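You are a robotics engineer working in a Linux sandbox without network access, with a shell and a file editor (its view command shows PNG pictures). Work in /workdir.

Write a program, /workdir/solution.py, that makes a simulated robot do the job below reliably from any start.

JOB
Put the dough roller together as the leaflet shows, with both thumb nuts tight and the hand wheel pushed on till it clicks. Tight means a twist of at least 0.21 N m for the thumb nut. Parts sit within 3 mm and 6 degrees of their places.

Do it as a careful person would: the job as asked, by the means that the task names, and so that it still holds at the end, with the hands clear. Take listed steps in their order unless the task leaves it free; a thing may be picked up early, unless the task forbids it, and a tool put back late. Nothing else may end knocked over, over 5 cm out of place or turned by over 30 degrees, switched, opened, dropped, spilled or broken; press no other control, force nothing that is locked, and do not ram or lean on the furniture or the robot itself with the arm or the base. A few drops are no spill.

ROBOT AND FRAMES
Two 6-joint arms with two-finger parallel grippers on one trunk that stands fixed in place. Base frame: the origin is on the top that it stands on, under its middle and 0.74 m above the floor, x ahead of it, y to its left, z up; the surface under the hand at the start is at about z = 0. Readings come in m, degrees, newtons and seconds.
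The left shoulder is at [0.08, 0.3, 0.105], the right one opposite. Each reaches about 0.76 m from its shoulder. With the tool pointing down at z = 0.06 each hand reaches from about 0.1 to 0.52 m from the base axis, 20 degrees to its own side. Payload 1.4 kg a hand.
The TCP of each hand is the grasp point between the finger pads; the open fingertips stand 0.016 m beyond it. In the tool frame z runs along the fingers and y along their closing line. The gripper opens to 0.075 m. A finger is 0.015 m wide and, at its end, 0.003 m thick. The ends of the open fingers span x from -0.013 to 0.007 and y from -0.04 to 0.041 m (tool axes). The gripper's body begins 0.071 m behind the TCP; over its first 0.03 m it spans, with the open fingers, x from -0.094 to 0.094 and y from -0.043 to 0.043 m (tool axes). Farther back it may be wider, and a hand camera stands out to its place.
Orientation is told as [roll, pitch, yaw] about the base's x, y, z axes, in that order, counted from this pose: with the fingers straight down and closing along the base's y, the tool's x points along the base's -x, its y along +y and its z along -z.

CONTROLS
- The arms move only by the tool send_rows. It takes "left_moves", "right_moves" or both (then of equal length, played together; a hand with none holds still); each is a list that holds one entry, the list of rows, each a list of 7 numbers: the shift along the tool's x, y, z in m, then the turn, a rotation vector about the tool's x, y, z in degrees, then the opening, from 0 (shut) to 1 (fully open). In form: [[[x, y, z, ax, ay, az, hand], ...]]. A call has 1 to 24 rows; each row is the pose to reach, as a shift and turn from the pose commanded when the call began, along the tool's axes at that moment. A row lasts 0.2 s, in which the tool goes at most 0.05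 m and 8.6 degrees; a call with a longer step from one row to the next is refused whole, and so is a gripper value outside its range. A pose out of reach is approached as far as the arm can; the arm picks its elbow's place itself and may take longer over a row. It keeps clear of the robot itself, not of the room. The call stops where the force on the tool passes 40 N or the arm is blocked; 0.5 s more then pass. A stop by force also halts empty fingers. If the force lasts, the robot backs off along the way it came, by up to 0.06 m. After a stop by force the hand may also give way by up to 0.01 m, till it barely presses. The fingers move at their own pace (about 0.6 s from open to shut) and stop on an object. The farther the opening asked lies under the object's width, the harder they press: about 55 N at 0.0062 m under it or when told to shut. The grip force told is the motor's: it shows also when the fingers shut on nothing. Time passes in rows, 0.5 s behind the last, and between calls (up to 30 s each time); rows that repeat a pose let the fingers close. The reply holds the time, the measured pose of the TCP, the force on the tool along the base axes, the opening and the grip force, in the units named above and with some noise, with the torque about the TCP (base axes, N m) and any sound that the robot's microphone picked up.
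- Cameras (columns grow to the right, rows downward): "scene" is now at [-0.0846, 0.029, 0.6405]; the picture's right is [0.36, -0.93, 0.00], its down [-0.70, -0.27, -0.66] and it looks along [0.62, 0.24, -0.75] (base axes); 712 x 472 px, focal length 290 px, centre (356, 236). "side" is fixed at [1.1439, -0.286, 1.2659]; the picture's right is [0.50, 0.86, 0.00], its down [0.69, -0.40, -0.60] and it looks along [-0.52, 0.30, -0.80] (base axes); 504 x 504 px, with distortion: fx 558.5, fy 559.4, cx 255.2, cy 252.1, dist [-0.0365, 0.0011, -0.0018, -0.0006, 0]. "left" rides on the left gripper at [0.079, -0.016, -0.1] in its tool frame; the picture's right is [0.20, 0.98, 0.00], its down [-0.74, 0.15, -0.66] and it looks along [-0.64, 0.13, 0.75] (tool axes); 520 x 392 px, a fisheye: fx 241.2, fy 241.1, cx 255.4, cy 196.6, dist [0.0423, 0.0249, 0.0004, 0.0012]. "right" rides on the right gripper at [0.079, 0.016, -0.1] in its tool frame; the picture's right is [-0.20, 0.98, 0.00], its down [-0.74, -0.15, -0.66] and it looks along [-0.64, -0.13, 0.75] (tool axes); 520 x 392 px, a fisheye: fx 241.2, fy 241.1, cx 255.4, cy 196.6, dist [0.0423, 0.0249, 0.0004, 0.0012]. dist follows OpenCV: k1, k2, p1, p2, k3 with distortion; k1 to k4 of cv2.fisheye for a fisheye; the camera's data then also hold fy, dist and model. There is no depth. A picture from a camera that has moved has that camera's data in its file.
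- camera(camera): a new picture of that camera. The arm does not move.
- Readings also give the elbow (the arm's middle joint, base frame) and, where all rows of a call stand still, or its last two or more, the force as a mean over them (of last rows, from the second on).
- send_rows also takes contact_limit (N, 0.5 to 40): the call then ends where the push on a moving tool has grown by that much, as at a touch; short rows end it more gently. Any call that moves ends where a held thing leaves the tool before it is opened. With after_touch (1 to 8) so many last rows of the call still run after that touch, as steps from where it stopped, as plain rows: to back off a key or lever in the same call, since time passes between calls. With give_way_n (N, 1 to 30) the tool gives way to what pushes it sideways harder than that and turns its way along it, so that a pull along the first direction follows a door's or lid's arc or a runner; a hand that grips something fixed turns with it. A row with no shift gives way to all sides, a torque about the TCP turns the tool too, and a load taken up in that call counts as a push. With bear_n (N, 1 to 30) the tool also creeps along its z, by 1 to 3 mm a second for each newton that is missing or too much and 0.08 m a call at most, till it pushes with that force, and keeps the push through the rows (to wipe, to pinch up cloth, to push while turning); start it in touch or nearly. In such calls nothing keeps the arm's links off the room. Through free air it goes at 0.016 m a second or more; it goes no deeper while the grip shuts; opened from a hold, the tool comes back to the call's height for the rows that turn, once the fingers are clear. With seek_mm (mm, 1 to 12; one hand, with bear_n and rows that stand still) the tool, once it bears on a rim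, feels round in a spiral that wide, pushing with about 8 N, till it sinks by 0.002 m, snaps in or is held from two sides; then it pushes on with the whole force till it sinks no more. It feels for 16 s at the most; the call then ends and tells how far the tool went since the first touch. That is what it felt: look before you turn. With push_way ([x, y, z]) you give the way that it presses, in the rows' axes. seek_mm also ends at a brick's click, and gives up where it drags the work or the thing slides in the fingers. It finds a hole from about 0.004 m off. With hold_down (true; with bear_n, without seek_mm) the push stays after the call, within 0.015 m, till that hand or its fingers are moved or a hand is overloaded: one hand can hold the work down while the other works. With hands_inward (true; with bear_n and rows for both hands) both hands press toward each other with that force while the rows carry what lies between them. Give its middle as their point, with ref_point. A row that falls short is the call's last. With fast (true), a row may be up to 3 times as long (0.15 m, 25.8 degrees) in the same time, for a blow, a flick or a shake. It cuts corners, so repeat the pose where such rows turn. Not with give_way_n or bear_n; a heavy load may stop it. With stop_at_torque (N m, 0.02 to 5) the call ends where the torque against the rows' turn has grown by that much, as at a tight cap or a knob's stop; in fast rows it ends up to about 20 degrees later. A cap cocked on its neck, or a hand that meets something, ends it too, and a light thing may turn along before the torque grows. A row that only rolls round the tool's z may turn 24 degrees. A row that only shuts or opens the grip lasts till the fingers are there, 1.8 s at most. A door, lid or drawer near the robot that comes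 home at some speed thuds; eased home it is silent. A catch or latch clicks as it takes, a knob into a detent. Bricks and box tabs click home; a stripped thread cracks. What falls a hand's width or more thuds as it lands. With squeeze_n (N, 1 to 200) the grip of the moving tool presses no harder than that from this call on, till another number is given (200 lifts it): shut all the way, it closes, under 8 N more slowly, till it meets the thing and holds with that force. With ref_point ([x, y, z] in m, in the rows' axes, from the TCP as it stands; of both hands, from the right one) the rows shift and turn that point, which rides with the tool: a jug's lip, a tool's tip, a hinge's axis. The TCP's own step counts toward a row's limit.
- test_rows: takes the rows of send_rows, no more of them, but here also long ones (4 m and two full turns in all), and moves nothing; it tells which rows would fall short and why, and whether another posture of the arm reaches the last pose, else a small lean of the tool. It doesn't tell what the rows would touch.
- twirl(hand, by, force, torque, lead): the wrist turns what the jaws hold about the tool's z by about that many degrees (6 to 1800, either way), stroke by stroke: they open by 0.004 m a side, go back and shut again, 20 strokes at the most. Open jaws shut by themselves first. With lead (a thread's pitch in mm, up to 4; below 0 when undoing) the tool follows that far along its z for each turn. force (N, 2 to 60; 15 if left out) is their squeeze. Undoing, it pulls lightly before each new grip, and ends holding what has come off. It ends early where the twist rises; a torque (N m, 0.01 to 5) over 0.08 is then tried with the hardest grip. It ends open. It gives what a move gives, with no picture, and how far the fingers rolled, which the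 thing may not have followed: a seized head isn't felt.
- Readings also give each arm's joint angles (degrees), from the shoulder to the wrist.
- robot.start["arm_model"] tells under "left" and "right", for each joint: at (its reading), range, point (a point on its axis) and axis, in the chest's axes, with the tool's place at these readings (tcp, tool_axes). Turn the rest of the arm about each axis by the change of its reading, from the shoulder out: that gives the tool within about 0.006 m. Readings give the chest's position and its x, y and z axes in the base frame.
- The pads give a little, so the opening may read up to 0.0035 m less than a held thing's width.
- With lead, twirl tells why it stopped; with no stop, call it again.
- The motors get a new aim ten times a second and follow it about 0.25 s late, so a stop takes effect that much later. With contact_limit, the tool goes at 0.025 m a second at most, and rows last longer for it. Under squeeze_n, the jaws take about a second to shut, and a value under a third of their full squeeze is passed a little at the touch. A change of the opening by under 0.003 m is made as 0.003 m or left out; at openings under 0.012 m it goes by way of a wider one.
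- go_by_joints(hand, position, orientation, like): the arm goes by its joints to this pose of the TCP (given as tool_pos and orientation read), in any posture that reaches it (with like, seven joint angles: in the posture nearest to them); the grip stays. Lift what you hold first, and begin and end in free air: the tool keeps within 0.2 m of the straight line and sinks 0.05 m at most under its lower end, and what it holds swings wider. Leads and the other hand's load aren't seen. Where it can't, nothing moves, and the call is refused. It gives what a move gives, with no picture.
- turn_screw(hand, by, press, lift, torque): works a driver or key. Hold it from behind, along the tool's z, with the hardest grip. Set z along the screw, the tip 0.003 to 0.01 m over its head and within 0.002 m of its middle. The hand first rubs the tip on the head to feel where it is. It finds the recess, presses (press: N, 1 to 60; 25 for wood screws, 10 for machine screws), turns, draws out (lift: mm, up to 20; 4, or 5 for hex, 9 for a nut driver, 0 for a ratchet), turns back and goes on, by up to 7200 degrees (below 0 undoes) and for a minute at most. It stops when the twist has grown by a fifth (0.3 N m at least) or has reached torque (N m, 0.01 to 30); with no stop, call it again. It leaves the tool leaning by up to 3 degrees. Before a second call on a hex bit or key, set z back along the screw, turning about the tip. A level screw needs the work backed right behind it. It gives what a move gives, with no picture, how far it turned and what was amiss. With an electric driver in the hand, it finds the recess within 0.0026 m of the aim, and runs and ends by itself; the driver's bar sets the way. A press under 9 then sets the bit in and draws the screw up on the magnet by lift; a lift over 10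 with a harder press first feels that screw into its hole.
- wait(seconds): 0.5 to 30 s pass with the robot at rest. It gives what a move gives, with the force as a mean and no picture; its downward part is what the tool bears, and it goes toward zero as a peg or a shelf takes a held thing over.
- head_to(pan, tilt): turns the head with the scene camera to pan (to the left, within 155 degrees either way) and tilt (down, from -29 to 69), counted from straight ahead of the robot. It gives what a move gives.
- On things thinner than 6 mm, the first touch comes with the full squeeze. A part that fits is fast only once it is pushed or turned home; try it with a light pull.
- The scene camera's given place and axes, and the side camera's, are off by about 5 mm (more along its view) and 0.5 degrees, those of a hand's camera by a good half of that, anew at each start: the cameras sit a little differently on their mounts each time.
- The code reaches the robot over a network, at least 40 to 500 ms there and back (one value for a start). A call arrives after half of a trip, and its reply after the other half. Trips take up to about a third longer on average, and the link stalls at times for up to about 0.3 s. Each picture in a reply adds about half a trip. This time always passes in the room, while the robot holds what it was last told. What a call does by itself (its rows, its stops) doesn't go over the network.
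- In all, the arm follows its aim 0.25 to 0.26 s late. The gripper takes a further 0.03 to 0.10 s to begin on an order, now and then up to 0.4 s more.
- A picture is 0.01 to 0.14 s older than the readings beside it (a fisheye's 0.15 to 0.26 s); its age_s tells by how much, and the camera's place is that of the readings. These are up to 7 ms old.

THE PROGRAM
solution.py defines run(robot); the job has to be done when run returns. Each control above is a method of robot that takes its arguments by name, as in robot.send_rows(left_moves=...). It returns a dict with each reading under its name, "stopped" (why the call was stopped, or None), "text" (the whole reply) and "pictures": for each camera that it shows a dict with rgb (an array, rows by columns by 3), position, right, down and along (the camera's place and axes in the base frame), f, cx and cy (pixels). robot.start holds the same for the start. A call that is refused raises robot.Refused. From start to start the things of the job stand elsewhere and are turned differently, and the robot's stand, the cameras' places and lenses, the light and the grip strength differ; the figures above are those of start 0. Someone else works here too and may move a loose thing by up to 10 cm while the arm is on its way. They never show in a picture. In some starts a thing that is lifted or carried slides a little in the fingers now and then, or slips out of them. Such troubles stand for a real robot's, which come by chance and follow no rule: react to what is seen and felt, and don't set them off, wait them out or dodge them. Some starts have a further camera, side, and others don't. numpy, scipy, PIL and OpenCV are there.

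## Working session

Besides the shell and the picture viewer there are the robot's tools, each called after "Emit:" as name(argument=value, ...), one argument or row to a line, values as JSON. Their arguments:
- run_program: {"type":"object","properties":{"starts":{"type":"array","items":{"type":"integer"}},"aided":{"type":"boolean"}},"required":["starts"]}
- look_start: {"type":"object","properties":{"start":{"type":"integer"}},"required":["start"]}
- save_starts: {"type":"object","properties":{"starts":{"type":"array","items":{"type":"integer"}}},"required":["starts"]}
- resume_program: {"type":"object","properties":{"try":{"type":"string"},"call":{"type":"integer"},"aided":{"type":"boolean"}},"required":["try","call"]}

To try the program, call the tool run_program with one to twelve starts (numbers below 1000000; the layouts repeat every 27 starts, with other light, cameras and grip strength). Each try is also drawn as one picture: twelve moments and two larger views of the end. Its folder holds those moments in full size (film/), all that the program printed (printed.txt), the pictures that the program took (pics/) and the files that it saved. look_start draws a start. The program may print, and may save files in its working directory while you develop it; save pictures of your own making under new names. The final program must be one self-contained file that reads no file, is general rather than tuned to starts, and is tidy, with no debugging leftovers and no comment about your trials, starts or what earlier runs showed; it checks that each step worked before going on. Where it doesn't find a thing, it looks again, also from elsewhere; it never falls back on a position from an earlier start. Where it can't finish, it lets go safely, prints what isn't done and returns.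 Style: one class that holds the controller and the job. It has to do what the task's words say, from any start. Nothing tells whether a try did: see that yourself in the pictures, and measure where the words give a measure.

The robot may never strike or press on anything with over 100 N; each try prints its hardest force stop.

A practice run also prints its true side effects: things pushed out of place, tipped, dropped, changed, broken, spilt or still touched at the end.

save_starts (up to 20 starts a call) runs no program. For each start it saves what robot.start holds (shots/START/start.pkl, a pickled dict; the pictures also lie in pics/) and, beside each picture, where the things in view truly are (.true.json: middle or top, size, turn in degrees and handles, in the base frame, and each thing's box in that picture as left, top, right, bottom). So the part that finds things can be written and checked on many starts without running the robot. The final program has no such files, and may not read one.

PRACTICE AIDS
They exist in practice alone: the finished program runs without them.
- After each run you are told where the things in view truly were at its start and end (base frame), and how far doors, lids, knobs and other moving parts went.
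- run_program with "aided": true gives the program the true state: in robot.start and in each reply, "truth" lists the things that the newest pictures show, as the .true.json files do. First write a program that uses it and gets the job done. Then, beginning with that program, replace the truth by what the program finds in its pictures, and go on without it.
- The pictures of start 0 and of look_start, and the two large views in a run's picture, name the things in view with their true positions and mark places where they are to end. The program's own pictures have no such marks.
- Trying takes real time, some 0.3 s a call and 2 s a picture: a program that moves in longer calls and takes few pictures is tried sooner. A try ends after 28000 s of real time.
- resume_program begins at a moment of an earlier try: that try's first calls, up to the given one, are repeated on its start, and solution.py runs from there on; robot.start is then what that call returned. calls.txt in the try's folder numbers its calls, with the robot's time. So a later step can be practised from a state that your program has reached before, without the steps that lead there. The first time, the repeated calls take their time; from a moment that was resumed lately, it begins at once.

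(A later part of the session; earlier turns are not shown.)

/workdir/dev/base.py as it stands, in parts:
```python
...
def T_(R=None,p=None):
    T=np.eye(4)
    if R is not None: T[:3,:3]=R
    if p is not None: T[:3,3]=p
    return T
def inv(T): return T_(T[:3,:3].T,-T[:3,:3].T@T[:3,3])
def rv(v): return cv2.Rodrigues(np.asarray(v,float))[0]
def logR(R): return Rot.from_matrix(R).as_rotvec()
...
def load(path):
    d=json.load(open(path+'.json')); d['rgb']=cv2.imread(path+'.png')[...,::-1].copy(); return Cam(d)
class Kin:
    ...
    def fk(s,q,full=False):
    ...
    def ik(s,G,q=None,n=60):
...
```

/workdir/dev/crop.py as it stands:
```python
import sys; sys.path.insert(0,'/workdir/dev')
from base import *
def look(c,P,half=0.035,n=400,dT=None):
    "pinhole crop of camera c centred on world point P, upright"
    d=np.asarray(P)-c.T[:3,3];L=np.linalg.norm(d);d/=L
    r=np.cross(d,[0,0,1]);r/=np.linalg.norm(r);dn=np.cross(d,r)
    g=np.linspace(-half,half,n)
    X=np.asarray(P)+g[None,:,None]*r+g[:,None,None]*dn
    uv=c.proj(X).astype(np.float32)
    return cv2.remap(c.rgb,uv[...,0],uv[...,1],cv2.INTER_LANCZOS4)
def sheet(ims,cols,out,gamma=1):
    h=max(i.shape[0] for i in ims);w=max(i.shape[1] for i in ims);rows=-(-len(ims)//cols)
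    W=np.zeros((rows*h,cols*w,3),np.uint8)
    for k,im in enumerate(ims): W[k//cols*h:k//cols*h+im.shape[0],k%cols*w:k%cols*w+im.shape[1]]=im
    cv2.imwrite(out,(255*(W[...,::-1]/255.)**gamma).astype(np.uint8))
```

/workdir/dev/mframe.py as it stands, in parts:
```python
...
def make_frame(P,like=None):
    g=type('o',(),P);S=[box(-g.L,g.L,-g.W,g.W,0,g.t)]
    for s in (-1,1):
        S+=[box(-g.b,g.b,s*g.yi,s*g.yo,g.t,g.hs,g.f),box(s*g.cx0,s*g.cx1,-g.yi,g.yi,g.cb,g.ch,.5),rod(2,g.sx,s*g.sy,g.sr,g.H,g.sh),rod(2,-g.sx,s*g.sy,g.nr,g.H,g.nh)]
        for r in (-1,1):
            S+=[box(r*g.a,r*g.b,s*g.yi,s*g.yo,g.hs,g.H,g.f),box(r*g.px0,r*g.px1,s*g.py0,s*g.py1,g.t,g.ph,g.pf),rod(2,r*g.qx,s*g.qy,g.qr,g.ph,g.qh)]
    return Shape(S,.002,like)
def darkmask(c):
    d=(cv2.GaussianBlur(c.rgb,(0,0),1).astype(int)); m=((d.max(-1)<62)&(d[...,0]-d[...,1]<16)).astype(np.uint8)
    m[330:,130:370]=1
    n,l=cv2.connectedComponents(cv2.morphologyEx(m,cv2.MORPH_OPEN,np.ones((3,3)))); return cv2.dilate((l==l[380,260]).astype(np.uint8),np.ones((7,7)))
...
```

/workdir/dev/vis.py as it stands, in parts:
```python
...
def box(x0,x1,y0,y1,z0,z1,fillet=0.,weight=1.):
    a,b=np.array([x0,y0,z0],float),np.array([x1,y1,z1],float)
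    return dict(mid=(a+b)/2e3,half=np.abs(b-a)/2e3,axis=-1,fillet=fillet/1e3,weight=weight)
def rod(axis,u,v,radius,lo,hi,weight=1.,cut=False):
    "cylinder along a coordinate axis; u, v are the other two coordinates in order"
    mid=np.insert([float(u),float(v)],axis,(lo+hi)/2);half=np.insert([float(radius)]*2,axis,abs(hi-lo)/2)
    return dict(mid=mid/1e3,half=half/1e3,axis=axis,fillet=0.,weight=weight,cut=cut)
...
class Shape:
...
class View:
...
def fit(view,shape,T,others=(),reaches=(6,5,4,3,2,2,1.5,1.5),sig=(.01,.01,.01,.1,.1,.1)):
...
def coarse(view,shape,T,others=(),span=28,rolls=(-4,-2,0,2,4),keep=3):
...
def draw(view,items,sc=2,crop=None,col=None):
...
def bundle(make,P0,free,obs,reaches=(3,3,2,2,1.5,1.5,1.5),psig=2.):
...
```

```bash
cd /workdir
cat > dev/mparts.py <<'EOF'
from mframe import *
from crop import sheet
import sys
D='runs/010_start0/pics/'
d=pickle.load(open('shots/0/start.pkl','rb'));K=Kin(d['arm_model']['left'],np.array(d['chest position']))
M=np.array([[0.20282,-0.73845,-0.64308,0.0789],[0.97922,0.15315,0.13296,-0.01732],[0.0003,-0.65669,0.75416,-0.09954],[0,0,0,1.]])
FPm,names,Ts=pickle.load(open('tmp/frame.pkl','rb'));fr=make_frame(FPm)
F=T_(rv([0,0,np.radians(3.8)]),[.4001,.2646,0])@T_(rv([0,0,.0018]),[.0119,-.0039,0])
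_v={}
def getview(n):
    if n in _v: return _v[n]
    c=load(D+n);v=View(c,darkmask(c));v.known=False
    if 'left' in n:
        q,_=K.ik(c.T@inv(M));c.T=K.fk(q+np.radians([-1,.2,-.2,-4.3,-1.4,0]))@M@T_(None,[.0018,.0008,.0007])
        T,qq,m=fit(v,fr,inv(c.T)@F,reaches=(4,3,3,2,2,1.5),sig=(.002,.002,.002,.008,.008,.008))
        if m>900 and qq>.5: c.T=F@inv(T);v.known=True
    _v[n]=v;return v
def block(top,bottom):
    def make(P,like=None):
        g=type('o',(),P);S=[box(-g.c,g.c,-g.w,g.w,0,g.h,g.f),box(-g.l,g.l,g.w,g.o,0,g.h,g.f),box(-g.l,g.l,-g.w,-g.o,0,g.h,g.f)]
        if top: S.append(rod(1,0,g.h+g.e,g.r,-g.o,g.o,cut=True));S.append(box(-g.gw,g.gw,-g.o,g.o,g.h-1.2,g.h+2)|{'cut':True})
        if bottom: S.append(rod(1,0,-g.e,g.r,-g.o,g.o,cut=True))
        for s in S[3:]:
            if s['axis']<0: s['weight']=0
        S=[s for s in S if s['weight']]
        if top: S+=[box(s*g.gw,s*(g.gw+3),-g.o+.3,g.o-.3,g.h-1,g.h+.01,0) for s in (-1,1)]
        return Shape(S,.001,like)
    return make
def nut(P,like=None):
    g=type('o',(),P);return Shape([rod(2,0,0,g.R,g.h0,g.h1),rod(2,0,0,g.rb,0,g.h0),rod(2,0,0,g.r,0,g.h1,cut=True)],.001,like)
def plate(P,like=None):
    g=type('o',(),P);return Shape([box(-g.a,g.a,-g.b,g.b,0,g.h,.3)]+[rod(2,0,s*g.y,g.r,0,g.h,cut=True) for s in(-1,1)],.0015,like)
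def roller(P,like=None):
    g=type('o',(),P);return Shape([rod(1,0,g.z,g.R,-g.L,g.L),rod(1,0,g.z,g.rc,-g.Lc,g.Lc),rod(1,0,g.z,g.r,-g.e,g.g0),rod(1,0,g.z,g.Rg,g.g0,g.g1)],.0015,like)
def bridge(P,like=None):
    g=type('o',(),P);S=[box(-g.w,g.w,-g.y0,g.y0,0,g.h),box(-g.hw,g.hw,-g.hl,g.hl,g.h,g.hh,1)]
    for s in (-1,1): S+=[box(-g.a,g.a,s*g.y0,s*g.y1,0,g.h,0),rod(2,g.x,s*g.y,g.r,0,g.h,cut=True),rod(2,-g.x,s*g.y,g.r2,0,g.h,cut=True)]
    return Shape(S,.0015,like)
def wheel(P,like=None):
    g=type('o',(),P);return Shape([rod(1,0,g.z,g.R,-g.t,g.t),rod(1,0,g.z,g.rh,-g.ho,g.hi),rod(1,0,g.z,g.r,-g.ho,g.hi,cut=True),rod(1,g.kx,g.z+g.kz,g.rk,-g.kl,-g.t)],.0015,like)
def planar(x,y,a,z=0): return T_(rv([0,0,np.radians(a)]),[x,y,z])
def measure(make,P,free,ns,W,yaws=(0,),span=20,sc=5):
    sh=make(P);obs=[]
    for n in ns:
        v=getview(n);sp=span if 'left' in n else 60
        rs=[fit(v,sh,T1,reaches=(4,3,3,2,2,1.5),sig=(.004,.004,.004,.01,.01,.1) if 'left' in n else (.006,.006,.006,.06,.06,.1)) for a in yaws for T1 in coarse(v,sh,inv(v.cam.T)@W@planar(0,0,a),span=sp,rolls=(0,),keep=2)]
        T,q,m=max(rs,key=lambda r:r[1]);obs.append([v,T,()])
    P=bundle(make,P,free,obs,reaches=(4,3,3,2,2,1.5,1.5,1.5),psig=1.)
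    sh=make(P);ims=[]
    for n,(v,T,_) in zip(ns,obs):
        Wn=v.cam.T@T;print(' ',n,v.known,(Wn[:3,3]*1e3).round(1),np.degrees(logR(Wn[:3,:3])).round(1),'dist',round(np.linalg.norm(T[:3,3])*1e3),'z/height',round(Wn[2,3]/v.cam.T[2,3],4))
        im=draw(v,[(sh,T)],sc,8);ims.append(im[:520,:700])
    return P,ims
if __name__=='__main__':
    ims=[]
    B=dict(c=15.3,w=8.8,o=13,l=21,h=46,f=.3,r=6.5,e=1,gw=6.4)
    fr_=['c','w','o','h','r','gw','e']
    P,i=measure(block(1,1),B,fr_,['097_left','101_left','105_left'],planar(.168,.2,40),(-15,0,15,90));ims+=i
    P,i=measure(block(1,0),{**B,'h':18},fr_,['140_right','143_right','147_right'],planar(.225,-.147,-60),(-15,0,15));ims+=i
    P,i=measure(block(0,1),{**B,'h':18},['c','w','o','h','r','e'],['150_right','154_right','157_right'],planar(.235,-.052,-20),(-15,0,15));ims+=i
    P,i=measure(nut,dict(R=14.5,h0=8,h1=20,rb=8,r=4),['h0','h1','rb','r'],['112_left','115_left','119_left'],planar(.455,.043,0));ims+=i
    sheet(ims,4,'tmp/a.png')
EOF
python3 dev/mparts.py
```

```text
med res 0.206 c=14.98(0.05) w=9.09(0.05) o=13.15(0.04) h=49.45(0.38) r=7.01(0.21) gw=6.69(0.50) e=0.61(0.33)
  097_left True [166.6 192.8  -7.3] [  0.8   2.6 134.5] dist 193 z/height -0.0403
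  101_left False [1.579e+02 2.066e+02 1.000e-01] [  7.7  -1.1 126.5] dist 158 z/height 0.0005
  105_left True [167.  192.3  -9.2] [ -0.5  -0.7 135.7] dist 171 z/height -0.0613
med res 0.164 c=15.02(0.04) w=9.07(0.04) o=13.19(0.03) h=20.57(0.17) r=7.00(0.14) gw=6.77(0.50) e=0.21(0.23)
  140_right False [ 209.3 -126.3   -7.5] [  3.4   1.4 -58.7] dist 187 z/height -0.0437
  143_right False [ 209.8 -124.9   -1.6] [  4.2   1.7 -58.3] dist 152 z/height -0.0134
  147_right False [ 213.5 -129.8   -1.1] [  2.1   0.8 -58.8] dist 137 z/height -0.0092
med res 0.183 c=15.03(0.04) w=8.91(0.04) o=13.11(0.04) h=20.74(0.17) r=6.91(0.20) e=0.34(0.29)
  150_right False [216.6 -36.4  -3. ] [  4.1   1.9 -22.3] dist 174 z/height -0.0181
  154_right False [218.5 -34.    0.8] [  4.5   1.  -21.6] dist 145 z/height 0.0064
  157_right False [227.7 -39.2  -7.3] [  2.4   3.  -16.5] dist 142 z/height -0.063
med res 0.254 h0=8.02(0.31) h1=18.45(0.31) rb=7.09(0.32) r=3.96(0.06)
  112_left True [458.7  45.1  -0.7] [-0.8 -2.9  3.5] dist 305 z/height -0.003
  115_left False [453.7  47.7   2.9] [-1.  -0.4  4.9] dist 218 z/height 0.0194
  119_left False [456.   48.9   2.1] [-0.7 -1.1  0.1] dist 140 z/height 0.0192
```

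```bash
cd /workdir; ls; ls dev tmp runs; wc -l dev/*.py
```

```text
dev
pics
runs
shots
solution.py
start0
tmp
dev:
arm0.py
base.py
crop.py
e1.py
e2.py
e3.py
mframe.py
mont.py
mparts.py
mscene.py
top.py
vis.py

runs:
001_start0
004_start0
005_start0
006_start0
006_start1
006_start2
007_start0
007_start1
007_start10
007_start11
007_start2
007_start3
007_start4
007_start5
007_start6
007_start7
007_start8
007_start9
008_start12
008_start13
008_start14
008_start15
008_start16
008_start17
008_start18
008_start19
008_start20
008_start21
008_start22
008_start23
009_start24
009_start25
009_start26
010_start0

tmp:
a.png
b.png
ba.py
frame.pkl
frames.pkl
lay0.png
lay1.png
sheet0.png
sheet1.png
sheet2.png
t1.py
t2.py
t3.py
t4.py
t5.py
t6.py
   44 dev/arm0.py
   76 dev/base.py
   15 dev/crop.py
   23 dev/e1.py
    8 dev/e2.py
   28 dev/e3.py
   27 dev/mframe.py
   12 dev/mont.py
   62 dev/mparts.py
   27 dev/mscene.py
   12 dev/top.py
  203 dev/vis.py
  537 total
```

```bash
cd /workdir; cat dev/base.py dev/arm0.py dev/vis.py
```

```text
import numpy as np, cv2, json, pickle
from scipy.spatial.transform import Rotation as Rot
R0=np.diag([-1.,1,-1])
def rmat(o): return Rot.from_euler('xyz',o,degrees=True).as_matrix()@R0
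def rpy(R): return Rot.from_matrix(R@R0).as_euler('xyz',degrees=True)
def T_(R=None,p=None):
    T=np.eye(4)
    if R is not None: T[:3,:3]=R
    if p is not None: T[:3,3]=p
    return T
def inv(T): return T_(T[:3,:3].T,-T[:3,:3].T@T[:3,3])
def rv(v): return cv2.Rodrigues(np.asarray(v,float))[0]
def logR(R): return Rot.from_matrix(R).as_rotvec()
def ap(T,P): return np.asarray(P)@T[:3,:3].T+T[:3,3]
class Cam:
    def __init__(s,d):
        R=np.array([d['right'],d['down'],d['along']],float).T
        u,_,vt=np.linalg.svd(R); s.T=T_(u@vt,d['position'])
        s.f=np.array([d['f'],d.get('fy',d['f'])]); s.c=np.array([d['cx'],d['cy']]); s.model=d.get('model'); s.k=np.array(d.get('dist',[0]*5),float)
        s.rgb=d.get('rgb')
    def pix(s,P):
        P=np.asarray(P,float)
        if s.model=='fisheye':
            r=np.hypot(P[...,0],P[...,1])+1e-12; th=np.arctan2(r,P[...,2]); t2=th*th;k=s.k
            td=th*(1+t2*(k[0]+t2*(k[1]+t2*(k[2]+t2*k[3]))))
            return P[...,:2]*(td/r)[...,None]*s.f+s.c
        x=P[...,:2]/P[...,2:3]
        if s.model=='radial':
            k=s.k;r2=(x**2).sum(-1);a=x[...,0];b=x[...,1];g=1+k[0]*r2+k[1]*r2**2
            x=np.stack([a*g+2*k[2]*a*b+k[3]*(r2+2*a*a),b*g+k[2]*(r2+2*b*b)+2*k[3]*a*b],-1)
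        return x*s.f+s.c
    def proj(s,P): return s.pix(ap(inv(s.T),P))
    def rayc(s,uv):
        x=(np.asarray(uv,float)-s.c)/s.f
        if s.model=='fisheye':
            td=np.linalg.norm(x,axis=-1)+1e-12; th=td.copy();k=s.k
            for _ in range(8):
                t2=th*th
                th=th-(th*(1+t2*(k[0]+t2*(k[1]+t2*(k[2]+t2*k[3]))))-td)/(1+t2*(3*k[0]+t2*(5*k[1]+t2*(7*k[2]+t2*9*k[3]))))
            return np.concatenate([x*(np.sin(th)/td)[...,None],np.cos(th)[...,None]],-1)
        d=np.concatenate([x,np.ones(x.shape[:-1]+(1,))],-1)
        if s.model=='radial':
            for _ in range(8): d[...,:2]-=(s.pix(d)-np.asarray(uv))/s.f
        return d/np.linalg.norm(d,axis=-1,keepdims=True)
    def ray(s,uv): return s.rayc(uv)@s.T[:3,:3].T
    def onz(s,uv,z=0):
        d=s.ray(uv); return s.T[:3,3]+d*((z-s.T[2,3])/d[...,2])[...,None]
def load(path):
    d=json.load(open(path+'.json')); d['rgb']=cv2.imread(path+'.png')[...,::-1].copy(); return Cam(d)
class Kin:
    def __init__(s,m,chest):
        ix=[0,1,3,4,5,6]
        s.q0=np.radians(np.array(m['at'])[ix]); s.rng=np.radians(np.array(m['range'])[ix])
        s.pt=np.array(m['point'])[ix]+chest; s.ax=np.array(m['axis'])[ix]; s.ax/=np.linalg.norm(s.ax,axis=1)[:,None]
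        u,_,vt=np.linalg.svd(np.array(m['tool_axes']).T)
        s.M=T_(u@vt,np.array(m['tcp'])+chest)
    def fk(s,q,full=False):
        T=np.eye(4);ax=[];pt=[]
        for i in range(6):
            ax.append(T[:3,:3]@s.ax[i]);pt.append(ap(T,s.pt[i]))
            R=rv(s.ax[i]*(q[i]-s.q0[i]));T=T@T_(R,s.pt[i]-R@s.pt[i])
        T=T@s.M
        if not full: return T
        ax=np.array(ax);pt=np.array(pt)
        return T,np.vstack([np.cross(ax,T[:3,3]-pt).T,ax.T]),pt
    def ik(s,G,q=None,n=60):
        q=s.q0.copy() if q is None else q.copy()
        W=np.array([1,1,1,.15,.15,.15])
        for _ in range(n):
            T,J,_p=s.fk(q,True)
            e=np.r_[G[:3,3]-T[:3,3],logR(G[:3,:3]@T[:3,:3].T)]*W
            if np.linalg.norm(e)<1e-5: break
            J=J*W[:,None]
            dq=J.T@np.linalg.solve(J@J.T+1e-5*np.eye(6),e)
            q=np.clip(q+dq/max(1,np.abs(dq).max()/.3),s.rng[:,0],s.rng[:,1])
        return q,np.linalg.norm(e)
def tool(yaw,tilt=0,roll=0):
    "yaw: heading of tilt direction; tilt: outward lean; roll: about tool z"
    return rv([0,0,np.radians(yaw)])@rv([0,-np.radians(tilt),0])@R0@rv([0,0,np.radians(roll)])
class Arm:
    def __init__(s,robot,h):
        s.r=robot;s.h=h;st=robot.start
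        s.K=Kin(st['arm_model'][h],np.array(st['chest position'])); s.last=st; s.g=1
        s.C=s.meas(); s.q=s.qm(); s.synced=False
    def meas(s): return T_(rmat(s.last[s.h+'_orientation']),s.last[s.h+'_tool_pos'])
    def qm(s): return np.radians(np.array(s.last[s.h+'_joint angles'])[[0,1,3,4,5,6]])
    def sync(s):
        s.last=s.r.go_by_joints(hand=s.h,position=[float(v) for v in s.C[:3,3]],orientation=[float(v) for v in rpy(s.C[:3,:3])])
    def play(s,Ts,**kw):
        for i in range(0,len(Ts),24):
            rows=[]
            for G in Ts[i:i+24]:
                D=inv(s.C)@G; rows.append([float(v) for v in D[:3,3]]+[float(v) for v in np.degrees(logR(D[:3,:3]))]+[s.g])
            s.last=s.r.send_rows(**{s.h+'_moves':[rows]},**kw); s.C=G
            if s.last['stopped'] or 'reach' in s.last['text']: print('!!',s.last['stopped'],[l for l in s.last['text'].split('\n') if 'reach' in l])
        s.q=s.K.ik(s.C,s.q)[0]
    def line(s,G,step=0.03,**kw):
        D=logR(G[:3,:3]@s.C[:3,:3].T);d=G[:3,3]-s.C[:3,3]
        n=int(max(np.linalg.norm(d)/step,np.degrees(np.linalg.norm(D))/7))+1
        s.play([T_(rv(D*k/n)@s.C[:3,:3],s.C[:3,3]+d*k/n) for k in range(1,n+1)],**kw)
    def joints(s,q):
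        n=int(np.degrees(np.abs(q-s.q)).max()/4)+1
        while True:
            Ts=[s.K.fk(s.q+(q-s.q)*k/n) for k in range(n+1)]
            if all(np.linalg.norm(a[:3,3]-b[:3,3])<.04 and np.linalg.norm(logR(a[:3,:3].T@b[:3,:3]))<.135 for a,b in zip(Ts,Ts[1:])): break
            n+=2
        s.play(Ts[1:]); s.q=q
    def goto(s,p,R):
        q,e=s.K.ik(T_(R,p),s.q)
        if e>1e-3: print('unreach',p,e); return False
        s.joints(q); return True
    def rise(s,z=0.24):
        p=s.C[:3,3].copy(); p[2]=z
        yaw=rpy(s.C[:3,:3])[2]
        for t in range(0,60,5):
            if s.K.ik(T_(tool(yaw,t),p),s.q)[1]<1e-4: break
        s.line(T_(tool(yaw,t+3),p))
    def snap(s):
        s.last=s.r.wait(seconds=0.5)
        return s.r.camera(camera=s.h)['pictures'][s.h]
from base import *
def unit(v): return v/(np.linalg.norm(v,axis=-1,keepdims=True)+1e-12)
E3=np.eye(3)
def box(x0,x1,y0,y1,z0,z1,fillet=0.,weight=1.):
    a,b=np.array([x0,y0,z0],float),np.array([x1,y1,z1],float)
    return dict(mid=(a+b)/2e3,half=np.abs(b-a)/2e3,axis=-1,fillet=fillet/1e3,weight=weight)
def rod(axis,u,v,radius,lo,hi,weight=1.,cut=False):
    "cylinder along a coordinate axis; u, v are the other two coordinates in order"
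    mid=np.insert([float(u),float(v)],axis,(lo+hi)/2);half=np.insert([float(radius)]*2,axis,abs(hi-lo)/2)
    return dict(mid=mid/1e3,half=half/1e3,axis=axis,fillet=0.,weight=weight,cut=cut)
def depth_in(s,P):
    "signed distance of points to a solid, negative inside"
    d=np.abs(P-s['mid'])
    if s['axis']<0: d=d-s['half']
    else:
        k=s['axis'];o=[i for i in range(3) if i!=k]
        d=np.stack([d[...,k]-s['half'][k],np.hypot(d[...,o[0]],d[...,o[1]])-s['half'][o[0]]],-1)
    return np.linalg.norm(np.maximum(d,0),axis=-1)+np.minimum(d.max(-1),0)
class Shape:
    def __init__(self,solids,step=0.002,like=None):
        self.all=solids
        self.solids=[s for s in solids if not s.get('cut')];self.cuts=[s for s in solids if s.get('cut')]
        rows=[];self.counts=[]
        def count(length):
            n=like.counts[len(self.counts)] if like else max(2,int(round(length/step)))
            self.counts.append(n);return (np.arange(n)+.5)/n
        def add(P,t,n1,n2,rho,side,w,idx):
            n=len(P);rows.append(np.column_stack([P]+[np.broadcast_to(a,(n,3)) for a in (t,n1,n2)]+[np.full(n,a) for a in (rho,side,w,idx)]))
        for idx,s in enumerate(solids):
            m,h,f,w=s['mid'],s['half'],s['fillet'],s['weight']
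            if w==0: continue
            if s['axis']<0:
                for k in range(3):
                    i,j=(k+1)%3,(k+2)%3
                    for a in (-1,1):
                        for b in (-1,1):
                            t=(2*count(2*h[k])-1)*(h[k]-f)
                            add(m+t[:,None]*E3[k]+a*(h[i]-f)*E3[i]+b*(h[j]-f)*E3[j],E3[k],a*E3[i],b*E3[j],f,0,w,idx)
            else:
                k=s['axis'];i,j=(k+1)%3,(k+2)%3;r=h[i]
                for a in (-1,1):
                    t=2*np.pi*count(max(2*np.pi*r,10*step));n=np.cos(t)[:,None]*E3[i]+np.sin(t)[:,None]*E3[j]
                    add(m+a*h[k]*E3[k]+r*n,np.cross(E3[k],n),a*E3[k],-n if s['cut'] else n,0,0,w,idx)
                    if not s['cut']: add(m+((2*count(2*h[k])-1)*h[k])[:,None]*E3[k],E3[k],E3[i],E3[j],r,a,w,idx)
        A=np.vstack(rows)
        if like: self.keep=like.keep
        else:
            P,n1,n2,rho,side=A[:,:3],A[:,6:9],A[:,9:12],A[:,12:13],A[:,13]
            C=P+rho*(n1+n2)
            ins=[self.dist(C+1.5e-4*(a*n1+b*n2))<0 for a,b in ((-1,-1),(1,-1),(-1,1),(1,1))]
            n=np.sum(ins,0)
            self.keep=np.where(side!=0,True,ins[0]&((n==1)|((n==3)&(rho[:,0]==0)))&(C[:,2]>-9))
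        A=A[self.keep]
        self.P,self.t,self.n1,self.n2=A[:,:3],A[:,3:6],A[:,6:9],A[:,9:12]
        self.rho,self.side,self.w,self.idx=A[:,12],A[:,13],A[:,14],A[:,15].astype(int)
        self.mid=np.array([s['mid'] for s in self.solids]);self.half=np.array([s['half']-.4*s['fillet']-1e-4 for s in self.solids])
        self.round=np.array([(np.arange(3)!=s['axis'])&(s['axis']>=0) for s in self.solids])
    def dist(self,P):
        d=np.min([depth_in(s,P) for s in self.solids],0)
        for s in self.cuts: d=np.maximum(d,-depth_in(s,P))
        return d
    def hit(self,o,D):
        "distance along each ray (in units of D) to the first solid, inf if none"
        a=(o-self.mid)[None];D=np.where(np.abs(D)<1e-9,1e-9,D)[:,None]
        t0=(-self.half*np.sign(D)-a)/D;t1=(self.half*np.sign(D)-a)/D
        lo,hi=t0.max(-1),t1.min(-1)
        k=self.round.any(1)
        if k.any():
            m=self.round[k];A=(D*D*m).sum(-1);B=(a[:,k]*D*m).sum(-1)
            C=(a[:,k]**2*m).sum(-1)-(self.half[k]*m).max(-1)**2
            disc=B*B-A*C;r=np.sqrt(np.maximum(disc,0))
            lo[:,k]=np.where(disc>0,np.maximum(lo[:,k],(-B-r)/A),np.inf);hi[:,k]=np.minimum(hi[:,k],(-B+r)/A)
        return np.where((lo<hi)&(hi>0),lo,np.inf).min(1)
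    def points(self,o):
        "edge points as seen from o: place, outward direction, facing flag, silhouette flag"
        v=self.P-o
        f1,f2=(self.n1*v).sum(1)<0,(self.n2*v).sum(1)<0
        n=unit(np.cross(self.t,v));bis=unit(self.n1+self.n2)
        n*=np.where(self.side!=0,self.side,np.sign((n*bis).sum(1)+1e-12))[:,None]
        sil=(f1!=f2)|(self.side!=0)
        return self.P+self.rho[:,None]*np.where(sil[:,None],n,bis),n,f1|f2|sil,sil
class View:
    def __init__(self,cam,mask=None):
        self.cam=cam;rgb=cam.rgb.astype(np.float32);self.h,self.w=rgb.shape[:2]
        lg=np.log(rgb+25)
        r,g,b=lg[...,0],lg[...,1],lg[...,2]
        self.feat=cv2.GaussianBlur(np.dstack([(r+g+b)/3,1.6*(r-g),1.2*((r+g)/2-b)]),(0,0),.6)
        ok=np.ones((self.h,self.w),np.uint8)
        if cam.model=='fisheye':
            yy,xx=np.mgrid[:self.h,:self.w];ok[np.hypot(xx-cam.c[0],yy-cam.c[1])>268]=0
        ok[:2]=ok[-2:]=0;ok[:,:2]=ok[:,-2:]=0
        if mask is not None: ok[mask>0]=0
        self.ok=ok
    def free(self,uv):
        u=np.clip(np.rint(uv[...,0]),0,self.w-1).astype(int);v=np.clip(np.rint(uv[...,1]),0,self.h-1).astype(int)
        return self.ok[v,u]>0
    def at(self,img,uv):
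        uv=uv.astype(np.float32);sh=uv.shape[:-1];uv=uv.reshape(sh[0],-1,2)
        return cv2.remap(img,uv[...,0],uv[...,1],cv2.INTER_LINEAR,borderMode=cv2.BORDER_REPLICATE).reshape(sh+img.shape[2:])
    def edges(self,shape,T,others=(),gap=2.0):
        "visible edge points of a shape at pose T (in the camera frame)"
        o=inv(T)[:3,3];X,n,face,sil=shape.points(o)
        Xc=ap(T,X);uv=self.cam.pix(Xc)
        i=np.flatnonzero(face&self.free(uv)&(Xc[:,2]>.01))
        L=np.linalg.norm(Xc[i],axis=1)
        i=i[shape.hit(o,X[i]-o)>1-6e-4/L]
        for sh,To in others:
            if len(i):
                Ti=inv(To);i=i[sh.hit(Ti[:3,3],Xc[i]@Ti[:3,:3].T)>.997]
        tan=self.cam.pix(Xc[i]+1e-4*shape.t[i]@T[:3,:3].T)-uv[i]
        span=np.linalg.norm(tan,axis=1)*1e4
        nrm=unit(tan)[:,::-1]*[1,-1]
        out=self.cam.pix(Xc[i]+1e-4*n[i]@T[:3,:3].T)-uv[i]
        nrm*=np.sign((nrm*out).sum(1)+1e-12)[:,None]
        return dict(i=i,X=X[i],uv=uv[i],n=nrm,sil=sil[i],w=shape.w[i]*np.minimum(1,span*shape_step(shape)/gap))
    def match(self,e,reach):
        "offset along each normal to the likeliest picture edge, and its strength"
        step=.5 if reach<4 else 1.;s=np.arange(-reach-1.5*step-.5,reach+1.5*step+.51,step)
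        t=e['n'][:,::-1]*[1,-1]
        G=e['uv'][:,None,None]+s[None,:,None,None]*e['n'][:,None,None]+np.array([-1.,0,1])[None,None,:,None]*t[:,None,None]
        p=self.at(self.feat,G).mean(2);k=int(round(1/step))
        g=np.linalg.norm(p[:,k:]-p[:,:-k],axis=-1);s=(s[k:]+s[:-k])/2
        peak=(g[:,1:-1]>=g[:,2:])&(g[:,1:-1]>g[:,:-2])
        sc=peak*np.sqrt(np.minimum(g[:,1:-1],.2))*np.exp(-.5*(s[1:-1]/(.7*reach))**2)
        j=sc.argmax(1)+1;r=np.arange(len(j));a,b,c=g[r,j-1],g[r,j],g[r,j+1]
        off=s[j]+step*np.clip(.5*(a-c)/(a-2*b+c-1e-9),-.5,.5)
        good=peak[r,j-1]&self.free(e['uv']+off[:,None]*e['n'])
        return off,np.where(good,np.clip((b-.015)/.06,0,1),0)
def shape_step(s): return getattr(s,'step',.002)
def jac(cam,Xc,n):
    "change of the normal offset per shift of each point in the camera frame"
    u=cam.pix(Xc);return np.stack([((cam.pix(Xc+1e-5*E3[k])-u)*n).sum(1)*1e5 for k in range(3)],1)
def step6(d): return T_(rv(d[3:]),d[:3])
def fit(view,shape,T,others=(),reaches=(6,5,4,3,2,2,1.5,1.5),sig=(.01,.01,.01,.1,.1,.1)):
    T0=T.copy()
    for reach in reaches:
        e=view.edges(shape,T,others)
        if len(e['i'])<8: return T,0,0
        off,w=view.match(e,reach);w=w*e['w']
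        g=jac(view.cam,ap(T,e['X']),e['n'])@T[:3,:3]
        J=np.hstack([g,np.cross(e['X'],g)])
        D=inv(T)@T0;d0=np.r_[D[:3,3],logR(D[:3,:3])];Pm=np.diag(1/np.square(sig))
        d=np.zeros(6)
        for k in range(5):
            ww=w/(1+((off-J@d)/(max(.5,reach*(.6 if k<2 else .25))))**2)**2
            d=np.linalg.solve((J.T*ww)@J+Pm,J.T@(ww*off)+Pm@d0)
        T=T@step6(d)
    r=off-J@d
    return T,(w*(np.abs(r)<.8)).sum()/e['w'].sum(),len(r)
def coarse(view,shape,T,others=(),span=28,rolls=(-4,-2,0,2,4),keep=3):
    "turn the camera to where the shape's edges lie best on picture edges"
    if not hasattr(view,'S'):
        f=cv2.GaussianBlur(view.feat,(0,0),1.0);gx=cv2.Sobel(f,-1,1,0)/8;gy=cv2.Sobel(f,-1,0,1)/8
        a,b,c=(gx*gx).sum(-1),(gx*gy).sum(-1),(gy*gy).sum(-1)
        S=np.dstack([a-c,2*b])/(a+c+.03**2)[...,None]*view.ok[...,None]
        view.S=cv2.GaussianBlur(S,(0,0),1.0)
    e=view.edges(shape,T,others);k=np.linspace(0,len(e['i'])-1,min(300,len(e['i']))).astype(int)
    Xc=ap(T,e['X'][k]);n=e['n'][k];q=np.stack([n[:,0]**2-n[:,1]**2,2*n[:,0]*n[:,1]],1)*e['w'][k,None]
    z=unit(unit(Xc).mean(0));x=unit(np.cross(E3[1],z));y=np.cross(z,x)
    u0=view.cam.pix(Xc);f=view.cam.f[0]
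    du=[(view.cam.pix(Xc@rv(a*1e-3).T)-u0)*1e3 for a in (x,y,z)]
    g=np.arange(-span,span+1,2)/f;A=np.stack(np.meshgrid(g,g,np.radians(rolls),indexing='ij'),-1).reshape(-1,3)
    uv=u0+np.einsum('hk,knc->hnc',A,np.array(du))
    sc=(view.at(view.S,uv)*q).sum((1,2))/e['w'][k].sum()
    out=[]
    for _ in range(keep):
        j=sc.argmax();out.append(T_(rv(A[j]@np.array([x,y,z])))@T)
        sc[np.abs(A[:,:2]-A[j,:2]).max(1)<5/f]=-9
    return out
def draw(view,items,sc=2,crop=None,col=None):
    im=cv2.resize(view.cam.rgb,None,fx=sc,fy=sc,interpolation=cv2.INTER_CUBIC)
    im=(255*(im/255.)**.75).astype(np.uint8);us=[]
    for k,(sh,T) in enumerate(items):
        e=view.edges(sh,T,[it for j,it in enumerate(items) if j!=k]);us.append(e['uv'])
        for u in (e['uv']+.5)*sc-.5: cv2.circle(im,(int(round(u[0])),int(round(u[1]))),0 if sc<4 else 1,[(0,255,0),(0,255,255),(255,0,255)][k%3],-1)
    if crop is not None and len(us[0]):
        lo=np.maximum((us[0].min(0)-crop)*sc,0).astype(int);hi=((us[0].max(0)+crop)*sc).astype(int);im=im[lo[1]:hi[1],lo[0]:hi[0]]
    return im[::-1,::-1] if view.cam.model=='fisheye' else im
def bundle(make,P0,free,obs,reaches=(3,3,2,2,1.5,1.5,1.5),psig=2.):
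    "obs: list of [view,T,others]; refines parameters and poses together"
    P=dict(P0)
    for reach in reaches:
        sh=make(P,None);pert=[make({**P,n:P[n]+.01},sh) for n in free]
        blocks=[]
        for ob in obs:
            v,T,oth=ob[:3];e=v.edges(sh,T,oth);off,w=v.match(e,reach);w=w*e['w'];o=inv(T)[:3,3]
            g=jac(v.cam,ap(T,e['X']),e['n'])@T[:3,:3]
            Jp=np.stack([((s.points(o)[0][e['i']]-e['X'])*g).sum(1)/.01 for s in pert],1)
            blocks.append((np.hstack([g,np.cross(e['X'],g)]),Jp,off,w))
        m=len(free);n=m+6*len(obs);d=np.zeros(n)
        for k in range(5):
            H=np.zeros((n,n));b=np.zeros(n);rs=[]
            for j,(J6,Jp,off,w) in enumerate(blocks):
                ix=np.r_[:m,m+6*j:m+6*j+6];J=np.hstack([Jp,J6]);r=off-J@d[ix]
                ww=w/(1+(r/max(.5,reach*.3))**2)**2;rs.append(r[w>.5])
                H[np.ix_(ix,ix)]+=(J.T*ww)@J;b[ix]+=J.T@(ww*off)
            pr=np.r_[np.full(m,1/psig**2),np.tile([1e4,1e4,1e4,1e2,1e2,1e2],len(obs))]
            d=np.linalg.solve(H+np.diag(pr),b)
        for k,nm in enumerate(free): P[nm]+=d[k]
        for j,ob in enumerate(obs): ob[1]=ob[1]@step6(d[m+6*j:][:6])
    sd=np.sqrt(np.diag(np.linalg.inv(H+np.diag(pr))))[:m]*.5
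    print('med res',np.median(np.abs(np.concatenate(rs))).round(3),' '.join('%s=%.2f(%.2f)'%(nm,P[nm],s) for nm,s in zip(free,sd)))
    return P
```

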